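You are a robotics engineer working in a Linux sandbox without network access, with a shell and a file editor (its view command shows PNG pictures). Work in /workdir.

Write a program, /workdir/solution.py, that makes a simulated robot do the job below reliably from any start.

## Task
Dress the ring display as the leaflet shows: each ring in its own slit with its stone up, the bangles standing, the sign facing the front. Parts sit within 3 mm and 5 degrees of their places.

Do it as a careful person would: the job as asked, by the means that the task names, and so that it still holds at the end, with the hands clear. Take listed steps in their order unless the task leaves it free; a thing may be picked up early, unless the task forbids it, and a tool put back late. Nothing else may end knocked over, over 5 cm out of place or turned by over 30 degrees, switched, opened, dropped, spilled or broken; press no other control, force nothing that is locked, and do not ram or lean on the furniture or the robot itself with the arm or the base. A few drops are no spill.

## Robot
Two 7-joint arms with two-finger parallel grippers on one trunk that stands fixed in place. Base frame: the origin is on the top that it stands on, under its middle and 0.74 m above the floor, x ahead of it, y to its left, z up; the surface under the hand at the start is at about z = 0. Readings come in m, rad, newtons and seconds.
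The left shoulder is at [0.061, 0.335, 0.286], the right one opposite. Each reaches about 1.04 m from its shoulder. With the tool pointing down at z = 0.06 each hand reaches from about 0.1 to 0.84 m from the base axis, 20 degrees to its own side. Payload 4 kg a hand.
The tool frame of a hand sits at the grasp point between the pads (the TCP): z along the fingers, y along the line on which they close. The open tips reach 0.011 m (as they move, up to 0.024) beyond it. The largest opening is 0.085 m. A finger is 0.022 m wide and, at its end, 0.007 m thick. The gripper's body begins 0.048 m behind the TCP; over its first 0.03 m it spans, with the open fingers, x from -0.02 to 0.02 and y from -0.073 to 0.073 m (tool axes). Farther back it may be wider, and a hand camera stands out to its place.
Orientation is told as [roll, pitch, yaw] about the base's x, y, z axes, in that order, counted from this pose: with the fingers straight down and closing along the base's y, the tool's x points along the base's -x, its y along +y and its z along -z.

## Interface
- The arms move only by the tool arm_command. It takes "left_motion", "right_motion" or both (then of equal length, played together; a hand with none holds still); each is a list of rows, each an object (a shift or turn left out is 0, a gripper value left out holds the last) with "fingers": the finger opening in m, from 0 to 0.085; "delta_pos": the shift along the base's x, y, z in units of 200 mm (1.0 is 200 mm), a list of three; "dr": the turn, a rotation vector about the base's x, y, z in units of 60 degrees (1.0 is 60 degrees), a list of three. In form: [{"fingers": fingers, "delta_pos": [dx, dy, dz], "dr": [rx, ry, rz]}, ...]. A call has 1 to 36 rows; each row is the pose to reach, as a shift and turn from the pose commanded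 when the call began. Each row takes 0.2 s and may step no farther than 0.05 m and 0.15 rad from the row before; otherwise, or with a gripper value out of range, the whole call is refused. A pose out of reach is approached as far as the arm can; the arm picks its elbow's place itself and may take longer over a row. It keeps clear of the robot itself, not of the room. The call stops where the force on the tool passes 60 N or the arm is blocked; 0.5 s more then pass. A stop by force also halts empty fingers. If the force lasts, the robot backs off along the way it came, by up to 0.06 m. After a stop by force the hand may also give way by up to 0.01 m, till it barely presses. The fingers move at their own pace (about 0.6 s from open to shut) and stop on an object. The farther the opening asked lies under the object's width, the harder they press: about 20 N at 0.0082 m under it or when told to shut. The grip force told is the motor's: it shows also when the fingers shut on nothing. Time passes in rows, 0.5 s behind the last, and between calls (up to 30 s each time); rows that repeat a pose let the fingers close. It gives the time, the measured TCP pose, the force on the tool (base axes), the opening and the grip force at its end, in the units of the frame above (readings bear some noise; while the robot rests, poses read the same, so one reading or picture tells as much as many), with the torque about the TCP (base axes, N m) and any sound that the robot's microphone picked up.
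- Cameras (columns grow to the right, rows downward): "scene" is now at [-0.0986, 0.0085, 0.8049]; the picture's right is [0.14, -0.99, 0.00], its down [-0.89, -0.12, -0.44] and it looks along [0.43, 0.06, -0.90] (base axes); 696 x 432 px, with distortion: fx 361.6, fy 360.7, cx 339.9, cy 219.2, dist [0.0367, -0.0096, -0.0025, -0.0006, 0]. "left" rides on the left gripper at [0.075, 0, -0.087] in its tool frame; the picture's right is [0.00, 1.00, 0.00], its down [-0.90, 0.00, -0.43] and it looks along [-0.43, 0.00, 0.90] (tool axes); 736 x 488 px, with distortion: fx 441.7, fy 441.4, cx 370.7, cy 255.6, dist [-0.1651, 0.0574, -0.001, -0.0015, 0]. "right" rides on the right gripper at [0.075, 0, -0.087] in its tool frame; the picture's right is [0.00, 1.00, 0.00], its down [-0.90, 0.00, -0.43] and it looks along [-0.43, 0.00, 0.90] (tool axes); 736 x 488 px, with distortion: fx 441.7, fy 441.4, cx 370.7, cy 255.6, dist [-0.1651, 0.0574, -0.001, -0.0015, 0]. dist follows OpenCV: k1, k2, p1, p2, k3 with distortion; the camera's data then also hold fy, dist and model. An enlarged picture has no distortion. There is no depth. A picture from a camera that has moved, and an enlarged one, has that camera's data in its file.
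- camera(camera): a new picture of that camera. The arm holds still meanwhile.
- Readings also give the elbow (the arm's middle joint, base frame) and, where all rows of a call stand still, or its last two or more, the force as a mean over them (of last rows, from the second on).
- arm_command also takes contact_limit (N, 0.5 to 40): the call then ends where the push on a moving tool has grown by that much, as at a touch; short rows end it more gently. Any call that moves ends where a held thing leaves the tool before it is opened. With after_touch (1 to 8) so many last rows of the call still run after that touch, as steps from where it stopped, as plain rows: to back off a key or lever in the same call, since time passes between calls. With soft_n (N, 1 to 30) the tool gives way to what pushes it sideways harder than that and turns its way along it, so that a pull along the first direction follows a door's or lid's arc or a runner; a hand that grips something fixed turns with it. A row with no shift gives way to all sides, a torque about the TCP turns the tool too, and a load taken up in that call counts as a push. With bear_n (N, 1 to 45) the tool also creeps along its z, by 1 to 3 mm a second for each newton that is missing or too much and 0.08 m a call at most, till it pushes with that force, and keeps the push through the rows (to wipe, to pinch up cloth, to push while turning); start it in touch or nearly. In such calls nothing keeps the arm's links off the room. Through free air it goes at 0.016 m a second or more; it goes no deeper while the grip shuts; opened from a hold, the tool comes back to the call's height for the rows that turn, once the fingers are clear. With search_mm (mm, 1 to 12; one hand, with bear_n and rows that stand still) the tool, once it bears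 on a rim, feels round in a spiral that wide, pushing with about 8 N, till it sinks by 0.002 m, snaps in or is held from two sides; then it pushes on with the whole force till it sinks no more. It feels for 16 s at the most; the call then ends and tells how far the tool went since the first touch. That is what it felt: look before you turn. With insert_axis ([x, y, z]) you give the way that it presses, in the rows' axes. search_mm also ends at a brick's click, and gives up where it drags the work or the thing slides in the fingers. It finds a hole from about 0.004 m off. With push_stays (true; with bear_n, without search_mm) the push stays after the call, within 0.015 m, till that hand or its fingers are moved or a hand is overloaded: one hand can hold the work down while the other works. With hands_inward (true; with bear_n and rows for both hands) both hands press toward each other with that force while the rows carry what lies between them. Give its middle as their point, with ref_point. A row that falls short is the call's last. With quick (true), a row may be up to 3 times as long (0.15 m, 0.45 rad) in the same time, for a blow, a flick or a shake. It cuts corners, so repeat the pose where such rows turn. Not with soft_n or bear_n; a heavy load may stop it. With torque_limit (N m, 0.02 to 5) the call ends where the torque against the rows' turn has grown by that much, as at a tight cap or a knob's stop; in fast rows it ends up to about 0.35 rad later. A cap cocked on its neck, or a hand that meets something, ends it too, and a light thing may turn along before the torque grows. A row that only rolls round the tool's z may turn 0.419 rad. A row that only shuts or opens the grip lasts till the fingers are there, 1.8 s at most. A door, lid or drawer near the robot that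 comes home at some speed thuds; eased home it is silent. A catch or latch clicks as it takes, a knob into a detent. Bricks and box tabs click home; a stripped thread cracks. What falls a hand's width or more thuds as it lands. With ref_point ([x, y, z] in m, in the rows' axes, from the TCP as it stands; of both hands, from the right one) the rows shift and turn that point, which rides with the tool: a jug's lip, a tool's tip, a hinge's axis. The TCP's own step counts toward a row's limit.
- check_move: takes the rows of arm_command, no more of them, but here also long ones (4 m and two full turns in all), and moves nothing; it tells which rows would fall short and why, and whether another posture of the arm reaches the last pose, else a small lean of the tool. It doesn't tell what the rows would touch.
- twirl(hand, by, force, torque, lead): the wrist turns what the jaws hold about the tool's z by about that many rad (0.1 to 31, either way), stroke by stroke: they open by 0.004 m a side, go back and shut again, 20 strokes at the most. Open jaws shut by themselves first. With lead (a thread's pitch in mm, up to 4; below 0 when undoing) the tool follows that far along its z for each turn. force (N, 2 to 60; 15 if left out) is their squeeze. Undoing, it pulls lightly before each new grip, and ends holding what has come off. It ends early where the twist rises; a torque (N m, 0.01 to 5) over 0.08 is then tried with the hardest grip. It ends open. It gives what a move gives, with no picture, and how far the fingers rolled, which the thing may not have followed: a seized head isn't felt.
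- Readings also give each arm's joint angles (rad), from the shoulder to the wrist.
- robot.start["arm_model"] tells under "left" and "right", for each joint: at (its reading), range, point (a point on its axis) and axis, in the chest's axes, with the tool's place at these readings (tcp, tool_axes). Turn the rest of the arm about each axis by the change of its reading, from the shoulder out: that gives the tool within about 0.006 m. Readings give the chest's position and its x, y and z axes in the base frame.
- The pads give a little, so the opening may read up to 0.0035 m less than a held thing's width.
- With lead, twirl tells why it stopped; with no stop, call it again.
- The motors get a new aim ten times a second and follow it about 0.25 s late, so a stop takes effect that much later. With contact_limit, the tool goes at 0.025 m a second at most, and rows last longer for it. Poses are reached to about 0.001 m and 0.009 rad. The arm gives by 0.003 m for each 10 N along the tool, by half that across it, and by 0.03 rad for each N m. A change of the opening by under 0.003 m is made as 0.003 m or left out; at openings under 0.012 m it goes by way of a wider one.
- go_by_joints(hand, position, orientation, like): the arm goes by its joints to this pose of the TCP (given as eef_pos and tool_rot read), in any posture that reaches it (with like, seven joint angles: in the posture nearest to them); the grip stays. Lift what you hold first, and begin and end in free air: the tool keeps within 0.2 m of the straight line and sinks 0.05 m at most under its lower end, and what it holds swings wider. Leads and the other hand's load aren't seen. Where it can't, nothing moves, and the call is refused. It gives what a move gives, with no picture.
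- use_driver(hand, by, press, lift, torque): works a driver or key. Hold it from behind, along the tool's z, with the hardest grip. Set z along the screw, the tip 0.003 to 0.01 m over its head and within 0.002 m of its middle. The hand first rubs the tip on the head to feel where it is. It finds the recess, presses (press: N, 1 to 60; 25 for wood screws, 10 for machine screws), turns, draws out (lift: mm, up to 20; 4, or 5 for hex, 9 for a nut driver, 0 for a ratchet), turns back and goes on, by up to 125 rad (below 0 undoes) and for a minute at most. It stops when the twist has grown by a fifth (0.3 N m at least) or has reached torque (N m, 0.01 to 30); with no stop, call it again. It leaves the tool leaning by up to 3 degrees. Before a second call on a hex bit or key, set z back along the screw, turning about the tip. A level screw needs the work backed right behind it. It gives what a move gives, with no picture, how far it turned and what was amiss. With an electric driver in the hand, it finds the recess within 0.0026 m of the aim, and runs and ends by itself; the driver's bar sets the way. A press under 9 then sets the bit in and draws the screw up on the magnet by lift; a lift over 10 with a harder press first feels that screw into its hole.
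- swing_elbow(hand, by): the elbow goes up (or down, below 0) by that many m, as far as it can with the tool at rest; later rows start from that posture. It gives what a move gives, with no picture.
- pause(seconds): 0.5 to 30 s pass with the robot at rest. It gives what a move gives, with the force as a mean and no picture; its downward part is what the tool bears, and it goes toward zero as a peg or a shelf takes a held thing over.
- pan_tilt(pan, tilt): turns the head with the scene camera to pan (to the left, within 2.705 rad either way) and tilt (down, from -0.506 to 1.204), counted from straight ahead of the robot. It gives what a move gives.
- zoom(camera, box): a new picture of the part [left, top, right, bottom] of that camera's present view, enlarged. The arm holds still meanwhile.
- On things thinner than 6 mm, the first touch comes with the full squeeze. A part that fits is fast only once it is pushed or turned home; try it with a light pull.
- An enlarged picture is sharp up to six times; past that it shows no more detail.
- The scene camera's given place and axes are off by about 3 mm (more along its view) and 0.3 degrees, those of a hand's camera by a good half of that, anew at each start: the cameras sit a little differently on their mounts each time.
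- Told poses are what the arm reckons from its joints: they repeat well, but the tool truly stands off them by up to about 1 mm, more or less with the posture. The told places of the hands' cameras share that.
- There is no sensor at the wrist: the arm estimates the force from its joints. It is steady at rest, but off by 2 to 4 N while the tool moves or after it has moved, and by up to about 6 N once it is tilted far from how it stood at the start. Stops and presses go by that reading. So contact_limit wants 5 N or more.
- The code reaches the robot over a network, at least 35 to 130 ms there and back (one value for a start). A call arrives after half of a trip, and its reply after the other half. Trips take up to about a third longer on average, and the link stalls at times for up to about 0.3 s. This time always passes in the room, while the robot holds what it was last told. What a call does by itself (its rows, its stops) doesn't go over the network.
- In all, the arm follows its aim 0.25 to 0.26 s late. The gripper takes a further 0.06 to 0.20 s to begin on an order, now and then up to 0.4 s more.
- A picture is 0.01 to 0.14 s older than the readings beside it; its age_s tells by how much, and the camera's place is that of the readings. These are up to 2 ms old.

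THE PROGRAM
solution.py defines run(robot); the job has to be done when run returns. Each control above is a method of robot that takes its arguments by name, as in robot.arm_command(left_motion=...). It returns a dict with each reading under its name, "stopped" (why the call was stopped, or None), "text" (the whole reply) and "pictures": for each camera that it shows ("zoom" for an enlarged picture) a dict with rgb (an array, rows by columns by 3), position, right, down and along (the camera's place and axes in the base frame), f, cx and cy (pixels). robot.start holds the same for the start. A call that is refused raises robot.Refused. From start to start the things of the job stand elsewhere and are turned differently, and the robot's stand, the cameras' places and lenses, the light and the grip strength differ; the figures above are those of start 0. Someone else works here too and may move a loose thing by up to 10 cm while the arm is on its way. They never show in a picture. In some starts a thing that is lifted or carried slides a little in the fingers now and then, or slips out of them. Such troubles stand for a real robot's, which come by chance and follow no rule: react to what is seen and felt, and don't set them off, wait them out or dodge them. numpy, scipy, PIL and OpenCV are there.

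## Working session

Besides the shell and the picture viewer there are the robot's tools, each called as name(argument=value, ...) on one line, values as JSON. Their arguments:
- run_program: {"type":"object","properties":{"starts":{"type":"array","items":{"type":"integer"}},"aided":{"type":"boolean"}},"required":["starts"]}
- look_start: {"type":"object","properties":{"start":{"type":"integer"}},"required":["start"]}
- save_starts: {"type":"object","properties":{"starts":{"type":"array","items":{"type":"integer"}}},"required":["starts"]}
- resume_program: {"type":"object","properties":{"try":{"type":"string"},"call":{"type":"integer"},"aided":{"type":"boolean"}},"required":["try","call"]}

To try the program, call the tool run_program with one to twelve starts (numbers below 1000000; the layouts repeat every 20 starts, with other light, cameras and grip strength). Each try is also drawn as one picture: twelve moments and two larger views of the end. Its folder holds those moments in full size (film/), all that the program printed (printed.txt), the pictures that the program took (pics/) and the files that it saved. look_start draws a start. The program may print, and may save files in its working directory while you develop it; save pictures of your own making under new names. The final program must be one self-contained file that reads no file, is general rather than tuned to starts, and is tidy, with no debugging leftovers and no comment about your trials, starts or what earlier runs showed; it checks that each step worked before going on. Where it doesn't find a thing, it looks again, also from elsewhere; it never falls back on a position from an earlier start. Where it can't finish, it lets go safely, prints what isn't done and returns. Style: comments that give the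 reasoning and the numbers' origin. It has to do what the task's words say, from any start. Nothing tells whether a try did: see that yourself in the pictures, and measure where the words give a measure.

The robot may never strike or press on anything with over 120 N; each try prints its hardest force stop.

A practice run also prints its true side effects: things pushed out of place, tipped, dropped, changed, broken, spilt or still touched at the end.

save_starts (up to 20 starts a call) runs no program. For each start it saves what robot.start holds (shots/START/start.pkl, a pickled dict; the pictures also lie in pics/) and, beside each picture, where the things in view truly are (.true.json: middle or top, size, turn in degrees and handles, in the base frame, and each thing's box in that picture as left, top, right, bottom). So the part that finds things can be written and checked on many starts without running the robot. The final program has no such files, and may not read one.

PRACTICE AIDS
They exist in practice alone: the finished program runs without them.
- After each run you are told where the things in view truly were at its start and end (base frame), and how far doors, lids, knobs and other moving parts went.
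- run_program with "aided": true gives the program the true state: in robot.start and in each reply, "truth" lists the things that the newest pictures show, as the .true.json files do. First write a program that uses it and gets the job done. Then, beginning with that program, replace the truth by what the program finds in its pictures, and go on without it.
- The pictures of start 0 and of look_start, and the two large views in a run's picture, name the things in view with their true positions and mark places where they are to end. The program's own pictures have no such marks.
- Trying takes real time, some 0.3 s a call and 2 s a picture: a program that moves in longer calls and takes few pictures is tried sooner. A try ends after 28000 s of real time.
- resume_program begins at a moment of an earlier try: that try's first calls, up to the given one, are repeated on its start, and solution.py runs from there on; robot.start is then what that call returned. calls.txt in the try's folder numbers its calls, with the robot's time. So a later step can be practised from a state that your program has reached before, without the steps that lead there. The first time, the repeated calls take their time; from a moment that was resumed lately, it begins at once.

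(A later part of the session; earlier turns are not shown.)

```bash
cd /workdir; cat src/00_head* src/10_geo* src/20_sh* src/30_vis*
```

```text
"""Dress the ring display as its leaflet shows.

Lengths are in mm and angles in rad. A pose is a 4x4 matrix into the base frame.

Every thing is found by fitting a model of its edges to the pictures: first in the
scene camera's, then in those of the hand that takes it. A held part is measured
again, together with its place, just before it goes in, and checked afterwards.
"""
import itertools
from contextlib import suppress
from dataclasses import dataclass, field, replace
from functools import cached_property

import cv2
import numpy as np
from numpy.lib.stride_tricks import sliding_window_view
from numpy.linalg import inv, norm
from scipy.spatial import KDTree
from scipy.spatial.transform import Rotation

DEG = np.pi / 180
X, Y, Z = np.eye(3)


class Trouble(Exception):
    """A step did not work out; the job decides whether to try again."""


# ---------------------------------------------------------------- geometry

def pose(shift=(0, 0, 0), turn=(0, 0, 0)):
    """A pose from a shift and a rotation vector; both may be stacks."""
    shift, turn = np.broadcast_arrays(np.array(shift, float), np.array(turn, float))
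    matrix = np.zeros(shift.shape[:-1] + (4, 4))
    matrix[..., :3, :3] = Rotation.from_rotvec(turn.copy()).as_matrix()
    matrix[..., :3, 3] = shift
    matrix[..., 3, 3] = 1
    return matrix


def apply(matrix, points):
    """Points (n x 3) moved by one pose or by each of a stack."""
    return points @ np.swapaxes(matrix[..., :3, :3], -1, -2) + matrix[..., None, :3, 3]


def rotvec(matrix):
    return Rotation.from_matrix(matrix[..., :3, :3]).as_rotvec()


def nudged(matrix, shift=(0, 0, 0), turn=(0, 0, 0)):
    """The pose shifted, and turned about its own origin, in the base's axes."""
    result = pose(shift, turn) @ matrix
    result[..., :3, 3] = matrix[..., :3, 3] + shift
    return result


def apart(a, b):
    """Distance and angle between two poses."""
    return norm(a[..., :3, 3] - b[..., :3, 3], axis=-1), norm(rotvec(inv(a) @ b), axis=-1)


def unit(vector):
    return vector / (norm(vector, axis=-1, keepdims=True) + 1e-12)


def angle_between(a, b):
    return np.arctan2(norm(np.cross(a, b), axis=-1), np.sum(a * b, -1))


def swing(a, b):
    """The shortest turn that takes direction a to direction b."""
    return unit(np.cross(a, b)) * angle_between(a, b)


def box(x, y, z):
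    """A box from its three spans; a single number is a half span about zero."""
    return np.array([span if np.ndim(span) else (-span, span) for span in (x, y, z)], float).T


def grid(xs, ys, zs):
    return np.array(list(itertools.product(xs, ys, zs)), float)


def corners(a_box):
    return grid(*a_box.T)


def carved(solid, hollow):
    """The slabs that are left of a box round a hollow."""
    if (np.minimum(solid[1], hollow[1]) <= np.maximum(solid[0], hollow[0])).any():
        return [solid]
    slabs, core = [], solid.copy()
    for axis, side in itertools.product((2, 1, 0), (0, 1)):
        slab = core.copy()
        slab[1 - side, axis] = hollow[side, axis]
        if slab[1, axis] > slab[0, axis]:
            slabs.append(slab)
            core[side, axis] = hollow[side, axis]
    return slabs


def ray_spans(starts, ways, boxes):
    """How far along each ray it enters and leaves each box."""
    scale = 1 / np.where(abs(ways) < 1e-9, 1e-9, ways)[..., None, :]
    low, high = ((boxes[:, side] - starts[..., None, :]) * scale for side in (0, 1))
    return np.minimum(low, high).max(-1), np.maximum(low, high).min(-1)


def placed_boxes(poses, boxes):
    """Boxes that ride on poses, as rows: middle, three axes, half sizes."""
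    middles = apply(poses, boxes.mean(1))
    axes = np.swapaxes(poses[..., None, :3, :3], -1, -2)
    rows = np.zeros(middles.shape[:-1] + (5, 3))
    rows[..., 0, :], rows[..., 1:4, :], rows[..., 4, :] = middles, axes, (boxes[:, 1] - boxes[:, 0]) / 2
    return rows


def separation(a, b):
    """The gap between pairs of placed boxes along their best separating axis."""
    crossed = np.cross(a[:, 1:4, None], b[:, None, 1:4]).reshape(-1, 9, 3)
    axes = unit(np.concatenate([a[:, 1:4], b[:, 1:4], crossed], 1))
    gaps = abs(axes @ (a[:, 0] - b[:, 0])[..., None])
    for rows in (a, b):
        gaps = gaps - abs(axes @ np.swapaxes(rows[:, 1:4], 1, 2)) @ rows[:, 4, :, None]
    return np.where(norm(axes, axis=2) > 0.5, gaps[..., 0], -np.inf).max(1)


def clearance(moving, fixed, ample=30):
    """The least gap, up to `ample`, between each set of moving boxes and the fixed ones."""
    def extent(rows):
        return np.einsum("...ij,...i->...j", abs(rows[..., 1:4, :]), rows[..., 4, :])

    if len(moving) > 100:       # the pairs take much memory
        return np.concatenate([clearance(some, fixed, ample) for some in np.array_split(moving, len(moving) // 50)])
    rough = abs(moving[:, :, None, 0] - fixed[:, 0]) - extent(moving)[:, :, None] - extent(fixed)
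    which, one, other = np.nonzero(rough.max(-1) < ample)
    least = np.full(len(moving), float(ample))
    np.minimum.at(least, which, separation(moving[which, one], fixed[other]))
    return least


def between(a, b, step=45, turn=0.13):
    """Poses on the straight way from a to b, without a, in steps no longer than given."""
    distance, angle = apart(a, b)
    count = int(max(distance / step, angle / turn)) + 1
    share = np.arange(1, count + 1)[:, None] / count
    return nudged(a, share * (b - a)[:3, 3], share * rotvec(b @ inv(a)))


# ---------------------------------------------------------------- shapes

class Shape:
    """A thing's edges, for finding it, and its solid boxes, for keeping clear of it.

    An edge point has a place, a direction and, where the edge is the outline of a
    rounded rod, the two half axes of the rod's section and the side that it lies on.
    The tinted points are those whose colour tells the thing from others of its shape.
    """

    def __init__(self, edges, solids, pockets=(), opaque=None, tinted=()):
        self.edges, self.tinted = np.vstack(edges), np.reshape(tinted, (-1, 3))
        self.points, self.tangents, self.axis_a, self.axis_b = np.split(self.edges, 4, axis=1)
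        self.pockets = np.reshape(pockets, (-1, 2, 3))
        self.opaque = np.reshape(solids if opaque is None else opaque, (-1, 2, 3))
        # A recess takes a finger, and light. A slot is too narrow for either.
        self.recesses = self.pockets[np.ptp(self.pockets, axis=1)[:, :2].min(1) > 22]
        for recess in self.recesses:
            solids = [slab for solid in solids for slab in carved(solid, recess)]
        self.solids = np.array(solids)
        self.bounds = np.array([self.solids[:, 0].min(0), self.solids[:, 1].max(0)])
        self.radius = norm(corners(self.bounds), axis=1).max()

    def outline(self, eyes):
        """The edge points as seen from each eye, and the normals of their planes of sight."""
        planes = unit(np.cross(self.tangents, self.points - eyes))
        a, b = (np.sum(planes * axis, -1, keepdims=True) for axis in (self.axis_a, self.axis_b))
        return self.points + (a * self.axis_a + b * self.axis_b) / (np.hypot(a, b) + 1e-9), planes

    def hides(self, points, eyes, own=False):
        """Which points the shape covers from the eyes. What stands in a slot is lost in its shadow."""
        if not len(self.opaque):
            return np.zeros(points.shape[:-1], bool)
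        ways = unit(eyes - points)
        free = np.zeros(points.shape[:-1] + (1,))
        hollows = self.pockets if own else self.recesses
        if len(hollows):
            enter, leave = ray_spans(points, ways, hollows + [[-0.2], [0.2]])
            free = np.where((enter <= 0) & (leave > 0), leave, 0).max(-1, keepdims=True)
        enter, leave = ray_spans(points, ways, self.opaque + ([[0.15], [-0.15]] if own else 0))
        return (leave > np.maximum(enter, free)).any(-1)


def line(a, b, spacing, rod=0):
    """Edge points along a straight edge, or along the left-hand outline of a rod of that radius."""
    a, b = np.array(a, float), np.array(b, float)
    count = max(round(norm(b - a) / spacing), 2)
    along = unit(b - a)
    first = unit(np.cross(along, Z if abs(along[2]) < 0.9 else X))
    points = a + (b - a) * (np.arange(count)[:, None] + 0.5) / count
    return np.hstack([points, np.tile([*along, *rod * first, *rod * np.cross(along, first)], (count, 1))])


def rim(a_box, spacing, level=1):
    """The four edges round a box's top, or with level 0 round its bottom."""
    (x0, y0, _), (x1, y1, _) = a_box
    ring = [(x, y, a_box[level, 2]) for x, y in ((x0, y0), (x1, y0), (x1, y1), (x0, y1), (x0, y0))]
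    return np.vstack([line(a, b, spacing) for a, b in zip(ring, ring[1:])])


def box_edges(a_box, spacing):
    uprights = [line((x, y, a_box[0, 2]), (x, y, a_box[1, 2]), spacing)
                for x in a_box[:, 0] for y in a_box[:, 1]]
    # The foot is often lost in its own shadow, so it gets fewer points.
    return np.vstack([rim(a_box, spacing), rim(a_box, 2 * spacing, 0)] + uprights)


def hoop(centre, normal, radius, count, radial, axial, sides=(1, -1)):
    """Both outlines of a round band whose section has these half widths."""
    first = unit(np.cross(normal, Y))
    angles = np.linspace(0, 2 * np.pi, count, endpoint=False)[:, None]
    out = np.cos(angles) * first + np.sin(angles) * np.cross(normal, first)
    return np.vstack([np.hstack([centre + radius * out, side * np.cross(normal, out), radial * out,
                                 np.tile(axial * normal, (count, 1))]) for side in sides])


def slotted(body, slots, spacing, lined=False, tinted=()):
    """A box with slots in its top. A lined slot has a rolled lip along either side."""
    edges = [box_edges(body, spacing)] + [rim(slot, spacing) for slot in slots]
    for (x0, y0, _), (x1, y1, top) in slots if lined else ():
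        edges += [line((x1 - 2, y0 + 2, top - 1.4), (x1 - 2, y1 - 2, top - 1.4), 0.7 * spacing, 1),
                  line((x0 + 2, y1 - 2, top - 1.4), (x0 + 2, y0 + 2, top - 1.4), 0.7 * spacing, 1)]
    return Shape(edges, [body], slots, tinted=tinted)


def joined(*shapes):
    return Shape([shape.edges for shape in shapes], np.vstack([shape.opaque for shape in shapes]),
                 np.vstack([shape.pockets for shape in shapes]))


def row_of(xs, x, y, z):
    return np.array([box(x, y, z) + (centre, 0, 0) for centre in xs])


# All sizes were measured in close pictures of the things. As a part sits on the deck,
# its x points to the back and its z up.
SLITS = (-31.5, -10.5, 10.5, 31.5)
BANGLE_SLOTS = (-16, 16)
FRAME_HOLLOW = box(46.8, 20.3, (-5.5, 9.1))
FRAME = Shape([box_edges(box(48.9, 22.35, (-9.5, 9.1)), 6), rim(FRAME_HOLLOW, 6), rim(FRAME_HOLLOW, 8, 0)],
              [box(48.9, 22.35, (-9.5, 9.1))], [FRAME_HOLLOW], tinted=grid((-25, 0, 25), (-8, 0, 8), [-5.5]))
PAD = slotted(box(46, 19.5, 9), row_of(SLITS, 5.25, 12.6, (-2, 9)), 6, True, grid((-41, 0, 41), (-14, 0, 14), [9]))
BLOCK = slotted(box(35, 29, 13), row_of(BANGLE_SLOTS, 6.6, 26.1, (-2, 13)), 6, True, grid((-29, 0, 29), (-18, 0, 18), [13]))
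CARD = box(1.5, 35, 37.5)
SIGN = Shape([box_edges(CARD, 4), line((-1.5, -31.4, 33.9), (-1.5, 31.4, 33.9), 4)]     # the printed border
             + [line((-1.5, y, -25), (-1.5, y, 33.9), 4) for y in (-31.4, 31.4)]
             # Seen edge on, only the short edges tell where it is.
             + [line((-1, y, z), (1, y, z), 0.4) for y in (-35, 35) for z in (-37.5, 37.5)], [CARD],
             tinted=grid([-1.5], (-25, 0, 25), (-18, 29)))
BANGLE = Shape([hoop(0, X, 29.7, 70, 1, 3)] + [line(-1.5 * end, 1.5 * end, 0.4, 30.7) for end in (X, -X)],
               [box(3, 30.7, 13), box(3, 23, 23), box(3, 13, 30.7)],
               opaque=(), tinted=hoop(0, X, 30, 24, 0, 0, (1,))[:, :3])
BAND = hoop(0, X, 9.4, 32, 0.85, 1.3)
BAND_BOXES = [box(1.6, 10.3, 5), box(1.6, 8, 8), box(1.6, 5, 10.3)]
RING = Shape([BAND, hoop(13.2 * Z, Z, 5, 30, 0.8, 0.9, (-1,)), hoop(13.9 * Z, Z, 4.65, 22, 0, 0, (1,))],
             BAND_BOXES + [box(5.7, 5.7, (11, 16.6))],
             opaque=[box(3.7, 1.5, (11.5, 13.6)), box(1.5, 3.7, (11.5, 13.6)), box(2.8, 2.8, (11.5, 13.6))],
             tinted=np.vstack([hoop(15.8 * Z, Z, 1.4, 5, 0, 0, (1,)), hoop(14.8 * Z, Z, 3.3, 10, 0, 0, (1,))])[:, :3])
PEARL_RING = Shape([BAND] + [hoop(13.9 * Z, normal, 0, 16, 4.8, 4.8, (1,)) for normal in (X, Z)],
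                   BAND_BOXES + [box(4.8, 4.8, (9.1, 18.7))], opaque=[box(2.5, 2.5, (11.4, 16.4))],
                   tinted=hoop(15 * Z, Z, 1.8, 7, 0, 0, (1,))[:, :3])

# The deck and the holders stand fixed on a felt board. The origin is the middle of the deck's top.
DECK_TOP, FELT = 24.1, -15.6
FRAME_RECESSES = [box(50, 23.5, (-5, 0)) + (-14, y, 0) for y in (83, 16)]
BLOCK_RECESS = box(36, 30, (-5, 0)) + (-14, -68, 0)
RECESSES = FRAME_RECESSES + [BLOCK_RECESS]
SOCKET = np.array([52, -68, 0])
DECK = joined(Shape([box_edges(box(75, 125, (FELT, 0)), 12)]
                    + [rim(recess, 8, level) for recess in RECESSES for level in (0, 1)],
                    [box(75, 125, (FELT, 0))], RECESSES),
              slotted(box(8, 42, (0, 11)) + SOCKET, [box(2.05, 35.85, (1, 11)) + SOCKET], 7))
BOARD = box((-100, 140), 350, (-DECK_TOP, FELT))
RING_HOLDERS, HOLDER_SLITS = np.array([(-35, -185, 0), (-35, -250, 0)]), (-42, -14, 14, 42)
BANGLE_HOLDER, HOLDER_SLOTS = np.array([82, -205, 0]), (-19, 19)
SIGN_HOLDER = np.array([115, 40, 0])
STAND = joined(DECK,
               Shape([rim(BOARD - Z, 20), rim(box((-94, 134), 344, (FELT, FELT)), 20)], [BOARD]),
               *[slotted(box(56, 18, (FELT, 0)) + holder, row_of(HOLDER_SLITS, 5.5, 12.7, (-11, 0)) + holder, 14)
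                 for holder in RING_HOLDERS],
               slotted(box(38, 30, (FELT, 2)) + BANGLE_HOLDER,
                       row_of(HOLDER_SLOTS, 5.75, 26.1, (-12, 2)) + BANGLE_HOLDER, 14),
               slotted(box(8, 42, (FELT, -5.5)) + SIGN_HOLDER, [box(2.05, 35.85, (-15, -5.5)) + SIGN_HOLDER], 14))

# Two more things to keep clear of: the leaflet, known by the grid of its panels, and a basket.
LEAFLET = Shape([line((0, -202, z), (0, 202, z), 12) for z in (7.6, 95, 183, 271)]
                + [line((0, y, 0), (0, y, 271), 12) for y in (-210, -202, 0, 202, 210)]
                + [line((0, -210, 0), (0, 210, 0), 12)], [box((0, 60), 212, (0, 303))], opaque=())
BASKET = Shape([line((-110, side * y, z), (110, side * y, z), 10) for side in (1, -1) for y, z in ((117, 84), (113, 0))]
               + [line((side * x, -90, z), (side * x, 90, z), 10) for side in (1, -1) for x, z in ((142, 84), (137, 0))],
               [box(146, 121, (0, 95))], opaque=[box(132, 108, (0, 80))])


# ---------------------------------------------------------------- vision

BLURS = (12, 8, 5, 3, 1.8, 1)   # px; a fit goes from coarse to fine
CLUTTER = 0.3                   # the edge support that a wrong pose gets by chance
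BORDER = np.array([40, 20])     # px; straightening a barrel-shaped picture pushes its rim outward
TINT = 0.25                     # the right colour counts about as much as a clear outline
< truncated lines 309-369 >
...(self.usable, [hull], True, 0, 2 * margin)

    @cached_property
    def edgels(self):
        """Edge points, found to a part of a pixel, with their doubled direction."""
        # Logarithms make an edge in the hand's shadow count like one in the light.
        image = cv2.GaussianBlur(np.log(self.rgb.astype(np.float32) + 20), (0, 0), 0.9)
        gx, gy = (cv2.Scharr(image, -1, dx, 1 - dx, scale=1 / 32) for dx in (1, 0))
        tensor = cv2.GaussianBlur(np.dstack([(gx * gx - gy * gy).sum(2), 2 * (gx * gy).sum(2)]), (0, 0), 0.6)
        strength = np.sqrt(cv2.magnitude(tensor[..., 0].copy(), tensor[..., 1].copy()))
        grain = max(2.5 * np.median(strength), 0.006)
        rows, columns = np.nonzero((strength > 0.6 * grain) & (self.usable > 0))
        doubled, here = unit(tensor[rows, columns]), strength[rows, columns]
        heading = np.arctan2(doubled[:, 1], doubled[:, 0]) / 2
        across = np.stack([np.cos(heading), np.sin(heading)], 1)
        where = np.stack([columns, rows], 1)
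        before, after = lookup(strength, where - across), lookup(strength, where + across)
        ridge = (here > before) & (here >= after)
        offset = 0.5 * (before - after)[ridge] / (before - 2 * here + after)[ridge]
        # The soft rim of a shadow does not stand out from the slope beside it.
        beside = np.minimum(lookup(strength, where - 3 * across), lookup(strength, where + 3 * across))
        weight = 1 / (1 + (grain / np.maximum(here - beside, 1e-4)[ridge]) ** 3)
        return where[ridge] + across[ridge] * offset[:, None], doubled[ridge] * weight[:, None]

    def keeping(self, which):
        rest = View(self.rgb, self.usable, self.camera, self.focal, self.centre)
        rest.edgels, rest.white = [values[which] for values in self.edgels], self.white
        return rest

    def edges(self, blur):
        """The edgels blurred so that a clear line peaks at 1, as a map of doubled directions."""
        if blur not in self.fields:
            self.fields[blur] = spread_edgels(*self.edgels, self.usable.shape, blur)
        return self.fields[blur]


def overhead(views, area, z, grain):
    """One view, looking straight down with `grain` mm a pixel, of the area (x0, y0, x1, y1)
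    at height z, put together from views that were all taken from the same place."""
    eye = views[0].eye
    width, height = int((area[3] - area[1]) / grain), int((area[2] - area[0]) / grain)
    camera = pose(eye)
    camera[:3, :3] = np.column_stack([-Y, -X, -Z])
    whole = View(None, None, camera, (eye[2] - z) / grain, (np.array(area[:1:-1]) - eye[1::-1]) / grain)
    total, weights = np.zeros((height, width, 3), np.float32), np.zeros((height, width, 1), np.float32)
    for view in views:
        warp = view.lens @ view.camera[:3, :3].T @ camera[:3, :3] @ inv(whole.lens)
        # Each fades out toward its rim, so that unlike exposures leave no seam.
        fade = cv2.distanceTransform(view.usable, cv2.DIST_L2, 3).clip(0, 40) ** 2
        rgb, fade = (cv2.warpPerspective(image, warp, (width, height), flags=how | cv2.WARP_INVERSE_MAP)
                     for image, how in ((view.rgb, cv2.INTER_CUBIC), (fade, cv2.INTER_LINEAR)))
        total += rgb * fade[..., None]
        weights += fade[..., None]
    whole.rgb = (total / np.maximum(weights, 1e-3)).round().astype(np.uint8)
    whole.white = views[0].white
    whole.usable = cv2.erode((weights[..., 0] > 4).astype(np.uint8), np.ones((5, 5)), borderValue=0)
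    return whole


def told_camera(picture):
    camera = pose(np.array(picture["position"]) * 1000)
    axes = np.column_stack([picture[axis] for axis in ("right", "down", "along")])
    camera[:3, :3] = Rotation.from_matrix(axes).as_matrix()
    return camera


def lookup(image, pixels, how=cv2.INTER_LINEAR):
    """The image's values at an array of (column, row) positions, 0 outside."""
    flat = np.clip(pixels, -9, 30000).astype(np.float32).reshape(-1, 2)
    count = len(flat)
    grid = np.resize(flat, (count // 1024 + 1, 1024, 2))    # OpenCV limits a map's width
    values = cv2.remap(image, grid, None, how)
    return values.reshape((-1,) + image.shape[2:])[:count].reshape(pixels.shape[:-1] + image.shape[2:])


def spread_edgels(where, doubled, shape, blur):
    height, width = shape
    image = np.zeros((height * width, 2), np.float32)
    where = np.clip(where, 0, (width - 1.01, height - 1.01))
    whole, part = where.astype(int), where % 1
    for step in itertools.product((0, 1), repeat=2):
        share = np.where(step, part, 1 - part).prod(1)
        np.add.at(image, (whole + step) @ (1, width), (doubled * share[:, None]).astype(np.float32))
    image = cv2.GaussianBlur(image.reshape(height, width, 2), (0, 0), blur) * np.float32(2.6 * blur)
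    return image / np.maximum(norm(image, axis=2, keepdims=True) / np.float32(1.3), 1)


def agreement(edges, normals):
    """How well edge map values back up lines with these normals; 0 from 30 degrees off."""
    nx, ny = normals[..., 0], normals[..., 1]
    along = edges[..., 0] * (nx * nx - ny * ny) + edges[..., 1] * 2 * nx * ny
    return np.maximum(2 * along - np.hypot(edges[..., 0], edges[..., 1]), 0)


class Sighting:
    """A shape's edges as one view would show them, at each of a stack of poses."""

    def __init__(self, view, shape, poses, others=()):
        self.view, self.shape = view, shape
        eyes = apply(inv(poses), view.eye[None])
        points, planes = shape.outline(eyes)
        # An edge that only just peeps out would borrow the support of the edge before it.
        aside = 0.09 * norm(eyes, axis=-1, keepdims=True) * planes
        self.behind = shape.hides(points, eyes + aside, own=True) | shape.hides(points, eyes - aside, own=True)
        world = apply(poses, points)
        for other in others:
            into = inv(other.pose)
            self.behind |= other.shape.hides(apply(into, world), apply(into, view.eye[None]))
        self.seen = ~self.behind & view.shows(view.project(world))

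    def drawn(self, poses):
        """Each edge point's pixel, its normal in the picture, and how many px it moves along
        that normal with a shift and turn of the shape in its own frame."""
        view = self.view
        to_camera = inv(view.camera) @ poses
        points, planes = self.shape.outline(apply(inv(poses), view.eye[None]))
        local = apply(to_camera, points)
        normals = (planes @ np.swapaxes(to_camera[:, :3, :3], 1, 2))[..., :2]
        length = norm(normals, axis=-1, keepdims=True) + 1e-9
        slopes = np.concatenate([planes, np.cross(points, planes)], -1)
        slopes *= view.focal / (np.maximum(local[..., 2:], 1) * length)
        return view.pixels(local), normals / length, slopes

    def measure(self, poses, blur):
        """Each edge point's support, the way to the edge near it in px, and its slopes."""
        pixels, normals, slopes = self.drawn(poses)
        probes = pixels + np.array([-blur, 0, blur])[:, None, None, None] * normals
        before, here, after = agreement(lookup(self.view.edges(blur), probes), normals)
        # For a blurred line the probes' centroid lies at 0.55 of the way to it.
        way = blur * (after - before) / (before + here + after + 0.05) / 0.55
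        return np.minimum(here, 1) * self.seen, way, slopes


@dataclass
class Fit:
    pose: np.ndarray
    quality: float      # mean support of the edges that should show, 0 to 1
    coverage: float     # the share of the shape's edges that should show, summed over views
    variety: float      # 0 if all the support runs one way, as along some straight edge; 1 for a circle
    score: float


def fit(shape, views, guesses, shift, turn, others=(), tries=24, axes=np.eye(3), pivot=np.zeros(3)):
    """The pose of a shape that best explains the views.

    shift and turn tell how far off a guess may be at its pivot, along and about the axes.
    Many tries start about the guesses and slide down ever less blurred edge maps. Blur
    merges neighbouring edges, so at each step the worse tries start anew near the better.
    """
    guesses = np.reshape(guesses, (-1, 4, 4))
    slack = np.concatenate([np.broadcast_to(shift, 3), np.broadcast_to(turn, 3)])
    scale = max(view.focal / norm(view.eye - guesses[0, :3, 3]) for view in views)
    reach = scale * max(slack[:3].max(), slack[3:].max() * shape.radius / 2)
    blurs = [blur for blur in BLURS if blur <= max(0.7 * reach, 3)]
    random = np.random.default_rng(0)
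    poses = origins = guesses

    def strain():
        turns = rotvec(poses @ inv(origins))
        return np.hstack([((poses - origins) @ (*pivot, 1))[:, :3] @ axes, turns @ axes]) / slack

    for blur in blurs:
        which = np.arange(max(tries, len(poses))) % len(poses)
        jitter = random.normal(size=(len(which), 6)) * slack * min(0.9, 2.5 * blur / reach)
        jitter[:len(poses)] = 0
        poses = nudged(poses[which] @ pose(pivot), jitter[:, :3] @ axes.T, jitter[:, 3:] @ axes.T) @ pose(-pivot)
        origins = origins[which]
        sightings = [Sighting(view, shape, poses, others) for view in views]
        # Neighbouring points err together: a view is worth some 40 separate ones.
        worth = 40 / len(shape.points) / (0.4 * blur) ** 2
        for _ in range(4):
            prior = np.zeros((len(poses), 6, 6))
            prior[:, :3, :3] = prior[:, 3:, 3:] = axes.T @ poses[:, :3, :3]
            prior[:, :3, 3:] = prior[:, :3, :3] @ np.cross(np.eye(3), pivot).T
            prior /= slack[:, None]
            matrix = np.swapaxes(prior, 1, 2) @ prior
            pull = -np.swapaxes(prior, 1, 2) @ strain()[..., None]
            for sighting in sightings:
                support, way, slopes = sighting.measure(poses, blur)
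                weighted = np.swapaxes(slopes * (worth * support)[..., None], 1, 2)
                matrix, pull = matrix + weighted @ slopes, pull + weighted @ way[..., None]
            step = np.linalg.solve(matrix, pull)[..., 0]
            poses = poses @ pose(step[:, :3], step[:, 3:])
        supports = [sighting.measure(poses, blur)[0] for sighting in sightings]
        backed = sum(support.mean(1) for support in supports)
        shown = sum(sighting.seen.mean(1) for sighting in sightings)
        scores = backed - CLUTTER * shown - 0.003 * (strain() ** 2).sum(1)
        # Tries that have met count once.
        order = np.argsort(-scores)
        marks = apply(poses[order], corners(shape.bounds))
        met = norm(marks[:, None] - marks, axis=3).max(2) < 0.5 * blur / scale
        order = order[~np.tril(met, -1).any(1)][:len(poses) // 2]
        poses, origins = poses[order], origins[order]
    best = order[0]
    headings = sightings[0].drawn(poses[:1])[1][0] @ (1, 1j)
    variety = 1 - abs(supports[0][best] @ headings ** 2) / (supports[0][best].sum() + 1e-6)
    return Fit(poses[0], backed[best] / max(shown[best], 0.05), shown[best], variety, scores[best])


def unexplained(view, things):
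    """The view without the edgels that these things account for."""
    where, doubled = view.edgels
    tree, keep = KDTree(where), np.ones(len(where), bool)
    for thing in things:
        sighting = Sighting(view, thing.shape, thing.pose[None])
        pixels, normals, _ = (values[sighting.seen] for values in sighting.drawn(thing.pose[None]))
        pairs = KDTree(pixels).sparse_distance_matrix(tree, 15, output_type="ndarray")
        point, edgel = pairs["i"], pairs["j"]
        keep[edgel[(abs(np.sum((where[edgel] - pixels[point]) * normals[point], 1)) < 2.2)
                   & (agreement(unit(doubled[edgel]), normals[point]) > 0.5)]] = False
    return view.keeping(keep)


def steady(view, earlier):
    """Which edgels of a view an earlier one has in the same place."""
    where, doubled = view.edgels
    return np.sum(lookup(earlier.edges(1), where) * unit(doubled), 1) > 0.12


def likeness(rgb, colour):
    """How like a colour the values are, from 0 to 1. Shade matters less than hue."""
    ratios = np.log((rgb + np.float32(5)) / np.float32(colour + 5))
    shade = ratios.mean(-1, keepdims=True)
    return np.exp(-(((ratios - 0.7 * shade) / 0.2) ** 2).sum(-1))


def match(view, shape, at, colour):
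    """How well a shape at that pose has that colour. A glint may cover some of its tinted points."""
    pixels = view.project(apply(at, shape.tinted))
    values = np.sort(likeness(lookup(view.rgb, pixels), view.white * colour) * view.shows(pixels))
    return values[len(values) // 3:].mean()


def sweep(shape, view, stances, blur, colour=None):
    """Poses of a shape that an overhead view hints at, the likeliest first.

    The shape's edges slide over the view in each stance (a turn and a height). They are
    drawn anew for each tile of the view, since a thing's sides show more toward the rim.
    """
    stride, (height, width) = max(int(0.8 * blur), 2), view.usable.shape
    scale = view.focal / view.eye[2] / stride
    size = int(view.eye[2] / 6 * scale)
    margin = size + int(3 * shape.radius * scale)
    # One map for each of twelve edge directions, an empty one for hidden points, one for colour.
    edges = view.edges(blur)[::stride, ::stride]
    maps = [np.minimum(agreement(edges, np.float32([np.cos(angle), np.sin(angle)])), 1) - np.float32(CLUTTER)
            for angle in np.arange(12) * np.pi / 12]
    maps.append(0 * maps[0])
    if colour is not None:
        maps.append(np.float32(TINT) * likeness(view.rgb[::stride, ::stride], view.white * colour))
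    maps = np.pad(maps, ((0, 0), (margin, margin), (margin, margin)), constant_values=-CLUTTER)
    windows = sliding_window_view(maps, (size, size), (1, 2))

    def slid(which, pixels):
        places = np.clip(np.round(pixels / stride).astype(int) + margin - size // 2, 0,
                         np.array(windows.shape[2:0:-1]) - 1)
        return np.array([windows[one, at[:, 1], at[:, 0]].mean(0) for one, at in zip(which, places)])

    hints = []
    for corner in itertools.product(range(0, width // stride, size), range(0, height // stride, size)):
        poses = stances.copy()
        poses[:, :3, 3] = view.at_height((np.array(corner) + size // 2) * stride, stances[:, 2, 3])
        sighting = Sighting(view, shape, poses)
        pixels, normals, _ = sighting.drawn(poses)
        directions = np.round(np.arctan2(normals[..., 1], normals[..., 0]) * 12 / np.pi).astype(int) % 12
        scores = slid(np.where(sighting.behind, 12, directions), pixels)
        if colour is not None:
            scores += slid([13] * len(poses), view.project(apply(poses, shape.tinted)))
        best = scores.max(0)
        for row, column in np.argwhere((best == cv2.dilate(best, np.ones((9, 9)))) & (best > 0)):
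            hint = stances[scores[:, row, column].argmax()].copy()
            hint[:3, 3] = view.at_height((np.array(corner) + (column, row)) * stride, hint[2, 3])
            hints.append((best[row, column], hint))
    return [hint for _, hint in sorted(hints, key=lambda scored: -scored[0])]
```

```bash
cd /workdir; cat src/40_* src/50_* 
```

```text
# ---------------------------------------------------------------- gripper

OPEN = 85
DOWN = pose(turn=np.pi * Y)     # fingers down, closing along y, the camera toward the robot

# Tool frame: the body, its flange, the cable plug, the two cameras and the wrist.
HAND_BOXES = np.array([box(20, 42, (-95, -48)), box(36, 36, (-355, -95)), box((-60, -35), 16, (-125, -80)),
                       box((55, 98), 19, (-117, -78)), box((35, 78), 47, (-165, -130))])


def tip(gap):
    """How far the fingertips reach beyond the TCP: they swing on links 57.5 long."""
    return np.sqrt(57.5 ** 2 - (gap / 2 - 5.7) ** 2) - 33


def mirrored(boxes):
    return np.array(list(boxes) + [np.sort(a_box * (1, -1, 1), axis=0) for a_box in boxes])


def finger_boxes(gap):
    """Both fingers: the pad, its backing, and the links, which widen toward the body."""
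    y, z = gap / 2, tip(gap)
    return mirrored([box(11, (y, y + 7.4), (z - 38, z)),
                     box(8, (y + 7, y + 13.5), (z - 42, z - 6)),
                     box(14, (y, y + 22), (z - 50, z - 34)),
                     box(15, (y, y + 33), (z - 62, z - 42)),
                     box(17, (y, y + 45 - gap / 6), (z - 75, z - 54)),
                     box(20, (12, 66 + gap / 12), (-85, -48 - gap / 20))])


def hand_boxes(gap):
    return np.vstack([finger_boxes(gap), HAND_BOXES])


def finger_hulls(gap):
    """Points whose convex hulls cover the fingers. The pads' tips are rounded, radius 4.5."""
    boxes = finger_boxes(gap)
    pads = boxes[:, 1, 2] == tip(gap)
    return [corners(a_box) for a_box in boxes[~pads]] + [
        np.vstack([corners(pad + [(inset, 0, 0), (-inset, 0, -back)]) for inset, back in ((0, 4), (1.2, 1.2), (4, 0))])
        for pad in boxes[pads]]


def finger_outline(gap):
    """The edges of the pads that stand against the background in the hand's own camera."""
    inner, outer, end, edges = gap / 2 - 0.15, gap / 2 + 6.5, tip(gap), []
    for side in (1, -1):
        # The tip's corner is rounded.
        right, left = sorted((side * (inner + 1.3), side * (outer - 1)))
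        edges += [line((6.5, right, end - 4.5), (6.5, left, end - 4.5), 0.5, 4.5),
                  line((11, side * outer, end - 12), (11, side * outer, end - 4), 2),
                  line((-10.6, side * inner, end - 30), (-10.6, side * inner, end - 5), 2),
                  line((-7, side * inner, end), (7, side * inner, end), 1.5)]
    return Shape(edges, finger_boxes(gap), opaque=())


# ---------------------------------------------------------------- arms

# From the robot's arm model: the two long links, and the wrist's place in the tool frame.
UPPER_ARM, FOREARM, WRIST = 420.8, 314.3, np.array([0, 0, -309.5])
# The elbow's limits keep the wrist between 245 and 735 from the shoulder.
NEAREST, FARTHEST = 255, 718
WRIST_BEND = 2.04
HUB = (330, 0)      # well within the reach of both arms
# The left tool's place and the joint angles, with the elbow straight up; the right arm mirrors
# them. Parked, an arm is out of the way of the other one and of the scene camera.
READY = (380, 220, 280), (0.33, 0.1, 0, 1.83, 0, 1.21, -0.33)
PARKED = (240, 430, 480), (-0.51, -0.22, 0, 1.49, 0, 1.87, 0.51)


class Arm:
    def __init__(self, robot, side):
        self.robot, self.side = robot, side
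        self.shoulder = np.array([60., 330 if side == "left" else -330, 286])
        self.bias = np.zeros(3)     # brings this arm's readings into agreement with the stand's pose
        self.parked = False
        self.white = None           # the deck's colour in this hand's camera, once that is calibrated
        self.load = self.hold = None    # the part in the fingers, and its pose in the tool frame
        self.shut_at = 0            # the opening at which they took it
        self.failed = []            # tool poses that did not work out
        self.read(robot.start)
        self.aim = self.pose        # the commanded pose, from which rows are counted
        self.mount = inv(self.pose) @ told_camera(robot.start["pictures"][side])

    def read(self, reply):
        turn = Rotation.from_euler("xyz", reply[self.side + "_tool_rot"]).as_rotvec()
        self.pose = pose(np.array(reply[self.side + "_eef_pos"]) * 1000 + self.bias, turn) @ DOWN
        self.gap = reply[self.side + "_finger_gap"] * 1000
        self.force = np.array(reply[self.side + "_wrist_force"])
        self.elbow = np.array(reply[self.side + "_elbow"]) * 1000
        self.twist = np.pi - np.sign(self.shoulder[1]) * reply[self.side + "_joint angles"][6]
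        if self.load:
            self.load.pose = self.pose @ self.hold

    def shift(self, by):
        """Take the tool to stand elsewhere than its readings say."""
        self.bias, self.pose, self.aim = self.bias + by, nudged(self.pose, by), nudged(self.aim, by)

    def body(self, tools):
        """The boxes of the hand and its load at each of the tool poses."""
        parts = [placed_boxes(tools @ self.hold, self.load.shape.solids)] if self.load else []
        return np.concatenate([placed_boxes(tools, hand_boxes(self.gap))] + parts, axis=-3)

    def rows(self, poses):
        rows, last = [], np.zeros(3)
        for shift, turn in zip((poses - self.aim)[:, :3, 3], rotvec(poses @ inv(self.aim))):
            # A turn has to count on past half a circle, not jump to the other sense.
            last = min(turn, turn - 2 * np.pi * unit(turn), key=lambda option: norm(option - last))
            rows.append({"delta_pos": (shift / 200).tolist(), "dr": (last / (60 * DEG)).tolist()})
        return rows

    def call(self, control, **arguments):
        try:
            reply = control(**arguments)
        except self.robot.Refused as refusal:
            raise Trouble(f"the {self.side} arm refused: {refusal}") from None
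        self.read(reply)
        return reply["stopped"]

    def command(self, rows, **options):
        return self.call(self.robot.arm_command, **{self.side + "_motion": rows}, **options)

    def station(self, which):
        (x, y, z), _ = which
        return pose((x, y * np.sign(self.shoulder[1]), z), np.pi * Z) @ DOWN

    def go_by_joints(self, station):
        """On the way to its parking place the upper arm passes the vertical, where a straight
        path may flip the shoulder over. A way by the joints cannot."""
        goal = self.station(station)
        stopped = self.call(self.robot.go_by_joints, hand=self.side, position=(goal[:3, 3] / 1000).tolist(),
                            orientation=[0, 0, np.pi], like=list(station[1]))
        self.aim, self.parked = self.pose, station is PARKED and not stopped
        if stopped:
            raise Trouble(f"the {self.side} arm stopped short: {stopped}")

    def journey(self, poses):
        """Follow a long way. Left to itself, the elbow wanders sideways, and there is a wall."""
        for leg in np.array_split(poses, len(poses) // 15 + 1):
            sideways = unit(np.cross(apply(self.pose, WRIST[None])[0] - self.shoulder, Z))
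            if abs((self.elbow - self.shoulder) @ sideways) > 70:
                with suppress(self.robot.Refused):
                    self.read(self.robot.swing_elbow(hand=self.side, by=0.3))
            self.follow(leg)

    def follow(self, poses, touch=None):
        """Pass through the poses. Returns whether a touch of that many N ended it early."""
        options = {"contact_limit": touch} if touch else {}
        while len(poses):
            leg, poses = poses[:36], poses[36:]
            stopped = self.command(self.rows(leg), **options)
            if stopped and "left the tool" in stopped and not self.load:
                # The robot tells of a slip that the shut fingers have shown already.
                self.aim = self.pose
                return self.follow(np.vstack([between(self.aim, leg[0]), leg[1:], poses]), touch)
            touched = bool(stopped) and "as much as was asked" in stopped
            distance, angle = apart(leg[-1], self.pose)
            lost = touched or stopped or distance > (4 if touch else 2.5) or angle > 2 * DEG
            if touched:
                # The commanded pose stays on the line, as far along as the tool got.
                way = between(self.aim, leg[-1], 0.1)
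                self.aim = way[apart(way, self.pose)[0].argmin()]
            elif lost:
                self.aim = self.pose
            else:
                # The tool scatters about the commanded pose, so a reading corrects that only in part.
                share = 0 if touch else 0.25
                self.aim = nudged(leg[-1], share * (self.pose - leg[-1])[:3, 3], share * rotvec(self.pose @ inv(leg[-1])))
            if self.load and (self.gap < self.shut_at / 2 or stopped and "left the tool" in stopped):
                part, self.load = self.load, None
                part.lose()
                raise Trouble(f"the {part.name} slipped out of the fingers")
            if touched:
                return True
            if lost:
                self.failed.append(leg[-1])
                raise Trouble(f"the {self.side} arm stopped short: {stopped or 'out of reach'}")
        return False

    def go(self, goal, step=45, touch=None):
        return self.follow(between(self.aim, goal, step), touch)

    def trim(self, goal, touch):
        """At long reach the arm stops short by more than its usual scatter; make up for that."""
        if apart(goal, self.pose)[0] > 0.8:
            self.aim = nudged(self.aim, (self.pose - self.aim)[:3, 3])
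            self.go(goal, 2, touch)

    def fingers(self, *gaps):
        self.command([{"fingers": float(np.clip(gap, 0, OPEN)) / 1000} for gap in gaps])

    def picture(self):
        # The arm creeps on by some tenths of a mm after a move.
        self.read(self.robot.pause(seconds=0.5))
        return self.robot.camera(camera=self.side)["pictures"][self.side]

    def view(self, picture, fingers=False):
        view = View.of(picture, self.pose @ self.mount)
        view.white = self.white
        if not fingers:
            for hull in finger_hulls(self.gap):
                view.blank(apply(self.pose, hull), 1)
        return view

    def look(self):
        return self.view(self.picture())

    def calibrate(self, picture):
        """Correct the camera's place on the tool by where the open fingers show. That puts
        its error near zero just where it matters, between the fingertips."""
        found = fit(finger_outline(self.gap), [self.view(picture, True)], self.pose, 2.5, 0.01 * DEG, tries=60)
        if found.quality > 0.55:
            self.mount = inv(found.pose) @ self.pose @ self.mount
        return found.quality > 0.55

    def posture(self, tools):
        """For tool poses, with the elbow up: the room left to the reach's limits in mm, and
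        the last joint's angle, which cannot pass through 0."""
        out = tools[:, :3, :3] @ WRIST + tools[:, :3, 3] - self.shoulder
        span = norm(out, axis=1, keepdims=True)
        ahead = (span ** 2 + UPPER_ARM ** 2 - FOREARM ** 2) / (2 * span)
        up = unit(Z - unit(out) * unit(out)[:, 2:])
        elbow = ahead * unit(out) + np.sqrt(np.maximum(UPPER_ARM ** 2 - ahead ** 2, 0)) * up
        hinge = np.cross(out - elbow, tools[:, :3, 2])
        bend = angle_between(out - elbow, tools[:, :3, 2])
        room = np.min([span[:, 0] - NEAREST, FARTHEST - span[:, 0], 200 * (WRIST_BEND - bend)], 0)
        twist = np.arctan2(-np.sum(hinge * tools[:, :3, 0], 1), np.sum(hinge * tools[:, :3, 1], 1))
        return room, twist % (2 * np.pi)

    def effort(self, tools):
        """What speaks against tool poses: nearness to the arm's limits, and earlier failures.
        The arm moves its elbow as it likes, which shifts the last joint by up to 0.35 rad."""
        room, twist = self.posture(tools)
        ease = np.minimum(room, 100 * (np.pi - abs(twist - np.pi) - 0.35))
        cost = np.where(ease > 0, np.maximum(50 - ease, 0) / 8 + 0.3 * abs(twist - np.pi), np.inf)
        for failure in self.failed:
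            distance, angle = apart(failure, tools)
            cost += 5 * np.exp(-(distance / 50) ** 2 - (angle / (25 * DEG)) ** 2)
        return cost

    def pulled_into_reach(self, tools):
        """A path's poses, shifted level so that the wrist is neither too near nor too far."""
        out = tools[:, :3, :3] @ WRIST + tools[:, :3, 3] - self.shoulder
        radius, span = norm(out[:, :2], axis=1), norm(out, axis=1)
        near, far = (np.sqrt(np.maximum(limit ** 2 - out[:, 2] ** 2, 0))
                     for limit in (min(NEAREST, *span[[0, -1]]), max(FARTHEST, *span[[0, -1]])))
        # Close over the shoulder the first joint would have to whip round.
        wanted = np.clip(radius, np.maximum(near, min(215, *radius[[0, -1]])), far)
        return nudged(tools, out * (1, 1, 0) * (wanted / radius - 1)[:, None])

    def path(self, stops, goal):
        """Poses through the stops (x, y, z and the share of the turn made by then), turning
        to the goal the way round that the last joint allows."""
        leans = [swing(-Z, end[:3, 2]) for end in (self.aim, goal)]
        yaws = [rotvec(pose(turn=-lean) @ end @ DOWN)[2] for lean, end in zip(leans, (self.aim, goal))]

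        def poses_for(yaw):
            angle = abs(yaw) + norm(leans[1] - leans[0])
            legs = [np.linspace(a, b, int(max(norm(b[:3] - a[:3]) / 14, angle * (b - a)[3] / 0.06)) + 1, False)
                    for a, b in zip(stops, stops[1:])]
            places, share = np.split(np.vstack(legs + [stops[-1]]), [3], axis=1)
            return self.pulled_into_reach(pose(places, leans[0] + share * (leans[1] - leans[0]))
                                          @ pose(turn=Z * (yaws[0] + share * yaw)) @ DOWN)

        short = (yaws[1] - yaws[0] + np.pi) % (2 * np.pi) - np.pi
        twist = np.unwrap(self.posture(poses_for(short))[1])
        twist += 2 * np.pi * round((self.twist - twist[0]) / (2 * np.pi))
        return poses_for(short - 2 * np.pi * np.floor(twist[-1] / (2 * np.pi)))[1:]

    def route(self, goal, obstacles):
        """The lowest way to the goal that keeps the hand and its load clear of the obstacles:
        straight, else over them, else by way of the hub, where there is room to turn."""
        ends = np.array([self.aim, goal])
        clear_ends = clearance(self.body(ends), obstacles, 13)
        start, end = ends[:, :3, 3]
        for lift, detour in sorted(itertools.product((0, 15, 30, 50, 75, 110, 160, 230), (False, True)),
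                                   key=lambda way: way[0] + 70 * way[1]):
            first, last = np.maximum((start[2], end[2]), min(start[2], end[2]) + lift)
            middle = [(*HUB, first, 0), (*HUB, last, 1)] if detour else []
            poses = self.path(np.array([(*start, 0), (*start[:2], first, 0), *middle,
                                        (*end[:2], last, 1), (*end, 1)]), goal)
            # The hand may start and end close to things, but must gain room as it leaves them.
            from_ends = norm(poses[:, None, :2, 3] - ends[:, :2, 3], axis=2)
            wanted = np.minimum((clear_ends - 1 + 0.1 * from_ends).min(1), 12)
            if (clearance(self.body(poses), obstacles, 13) >= wanted).all():
                poses = thinned(self.aim, poses)
                if self.reaches(poses):
                    return poses
        return None

    def reaches(self, poses):
        """Whether the robot itself expects to get through the poses."""
        picked = poses[np.linspace(0, len(poses) - 1, min(len(poses), 36)).round().astype(int)]
        reply = self.robot.check_move(**{self.side + "_motion": self.rows(picked)})
        return "fall short" not in reply["text"]


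def thinned(start, poses):
    """As few of the poses as the limits of a row allow. The arm cuts corners, so these come twice."""
    kept, skipped = [start], []
    for one, following in zip(poses, poses[1:]):
        skipped.append(one[:3, 3])
        distance, angle = apart(kept[-1], following)
        heading = unit((following - kept[-1])[:3, 3])
        aside = norm(np.cross(np.array(skipped) - kept[-1][:3, 3], heading), axis=1).max()
        if distance > 45 or angle > 0.13 or aside > 2:
            corner = angle_between((one - kept[-1])[:3, 3], (following - one)[:3, 3]) > 45 * DEG
            kept.extend(list(between(kept[-1], one)) + [one] * int(corner))
            skipped = []
    return np.array(kept[1:] + list(between(kept[-1], poses[-1])))
```

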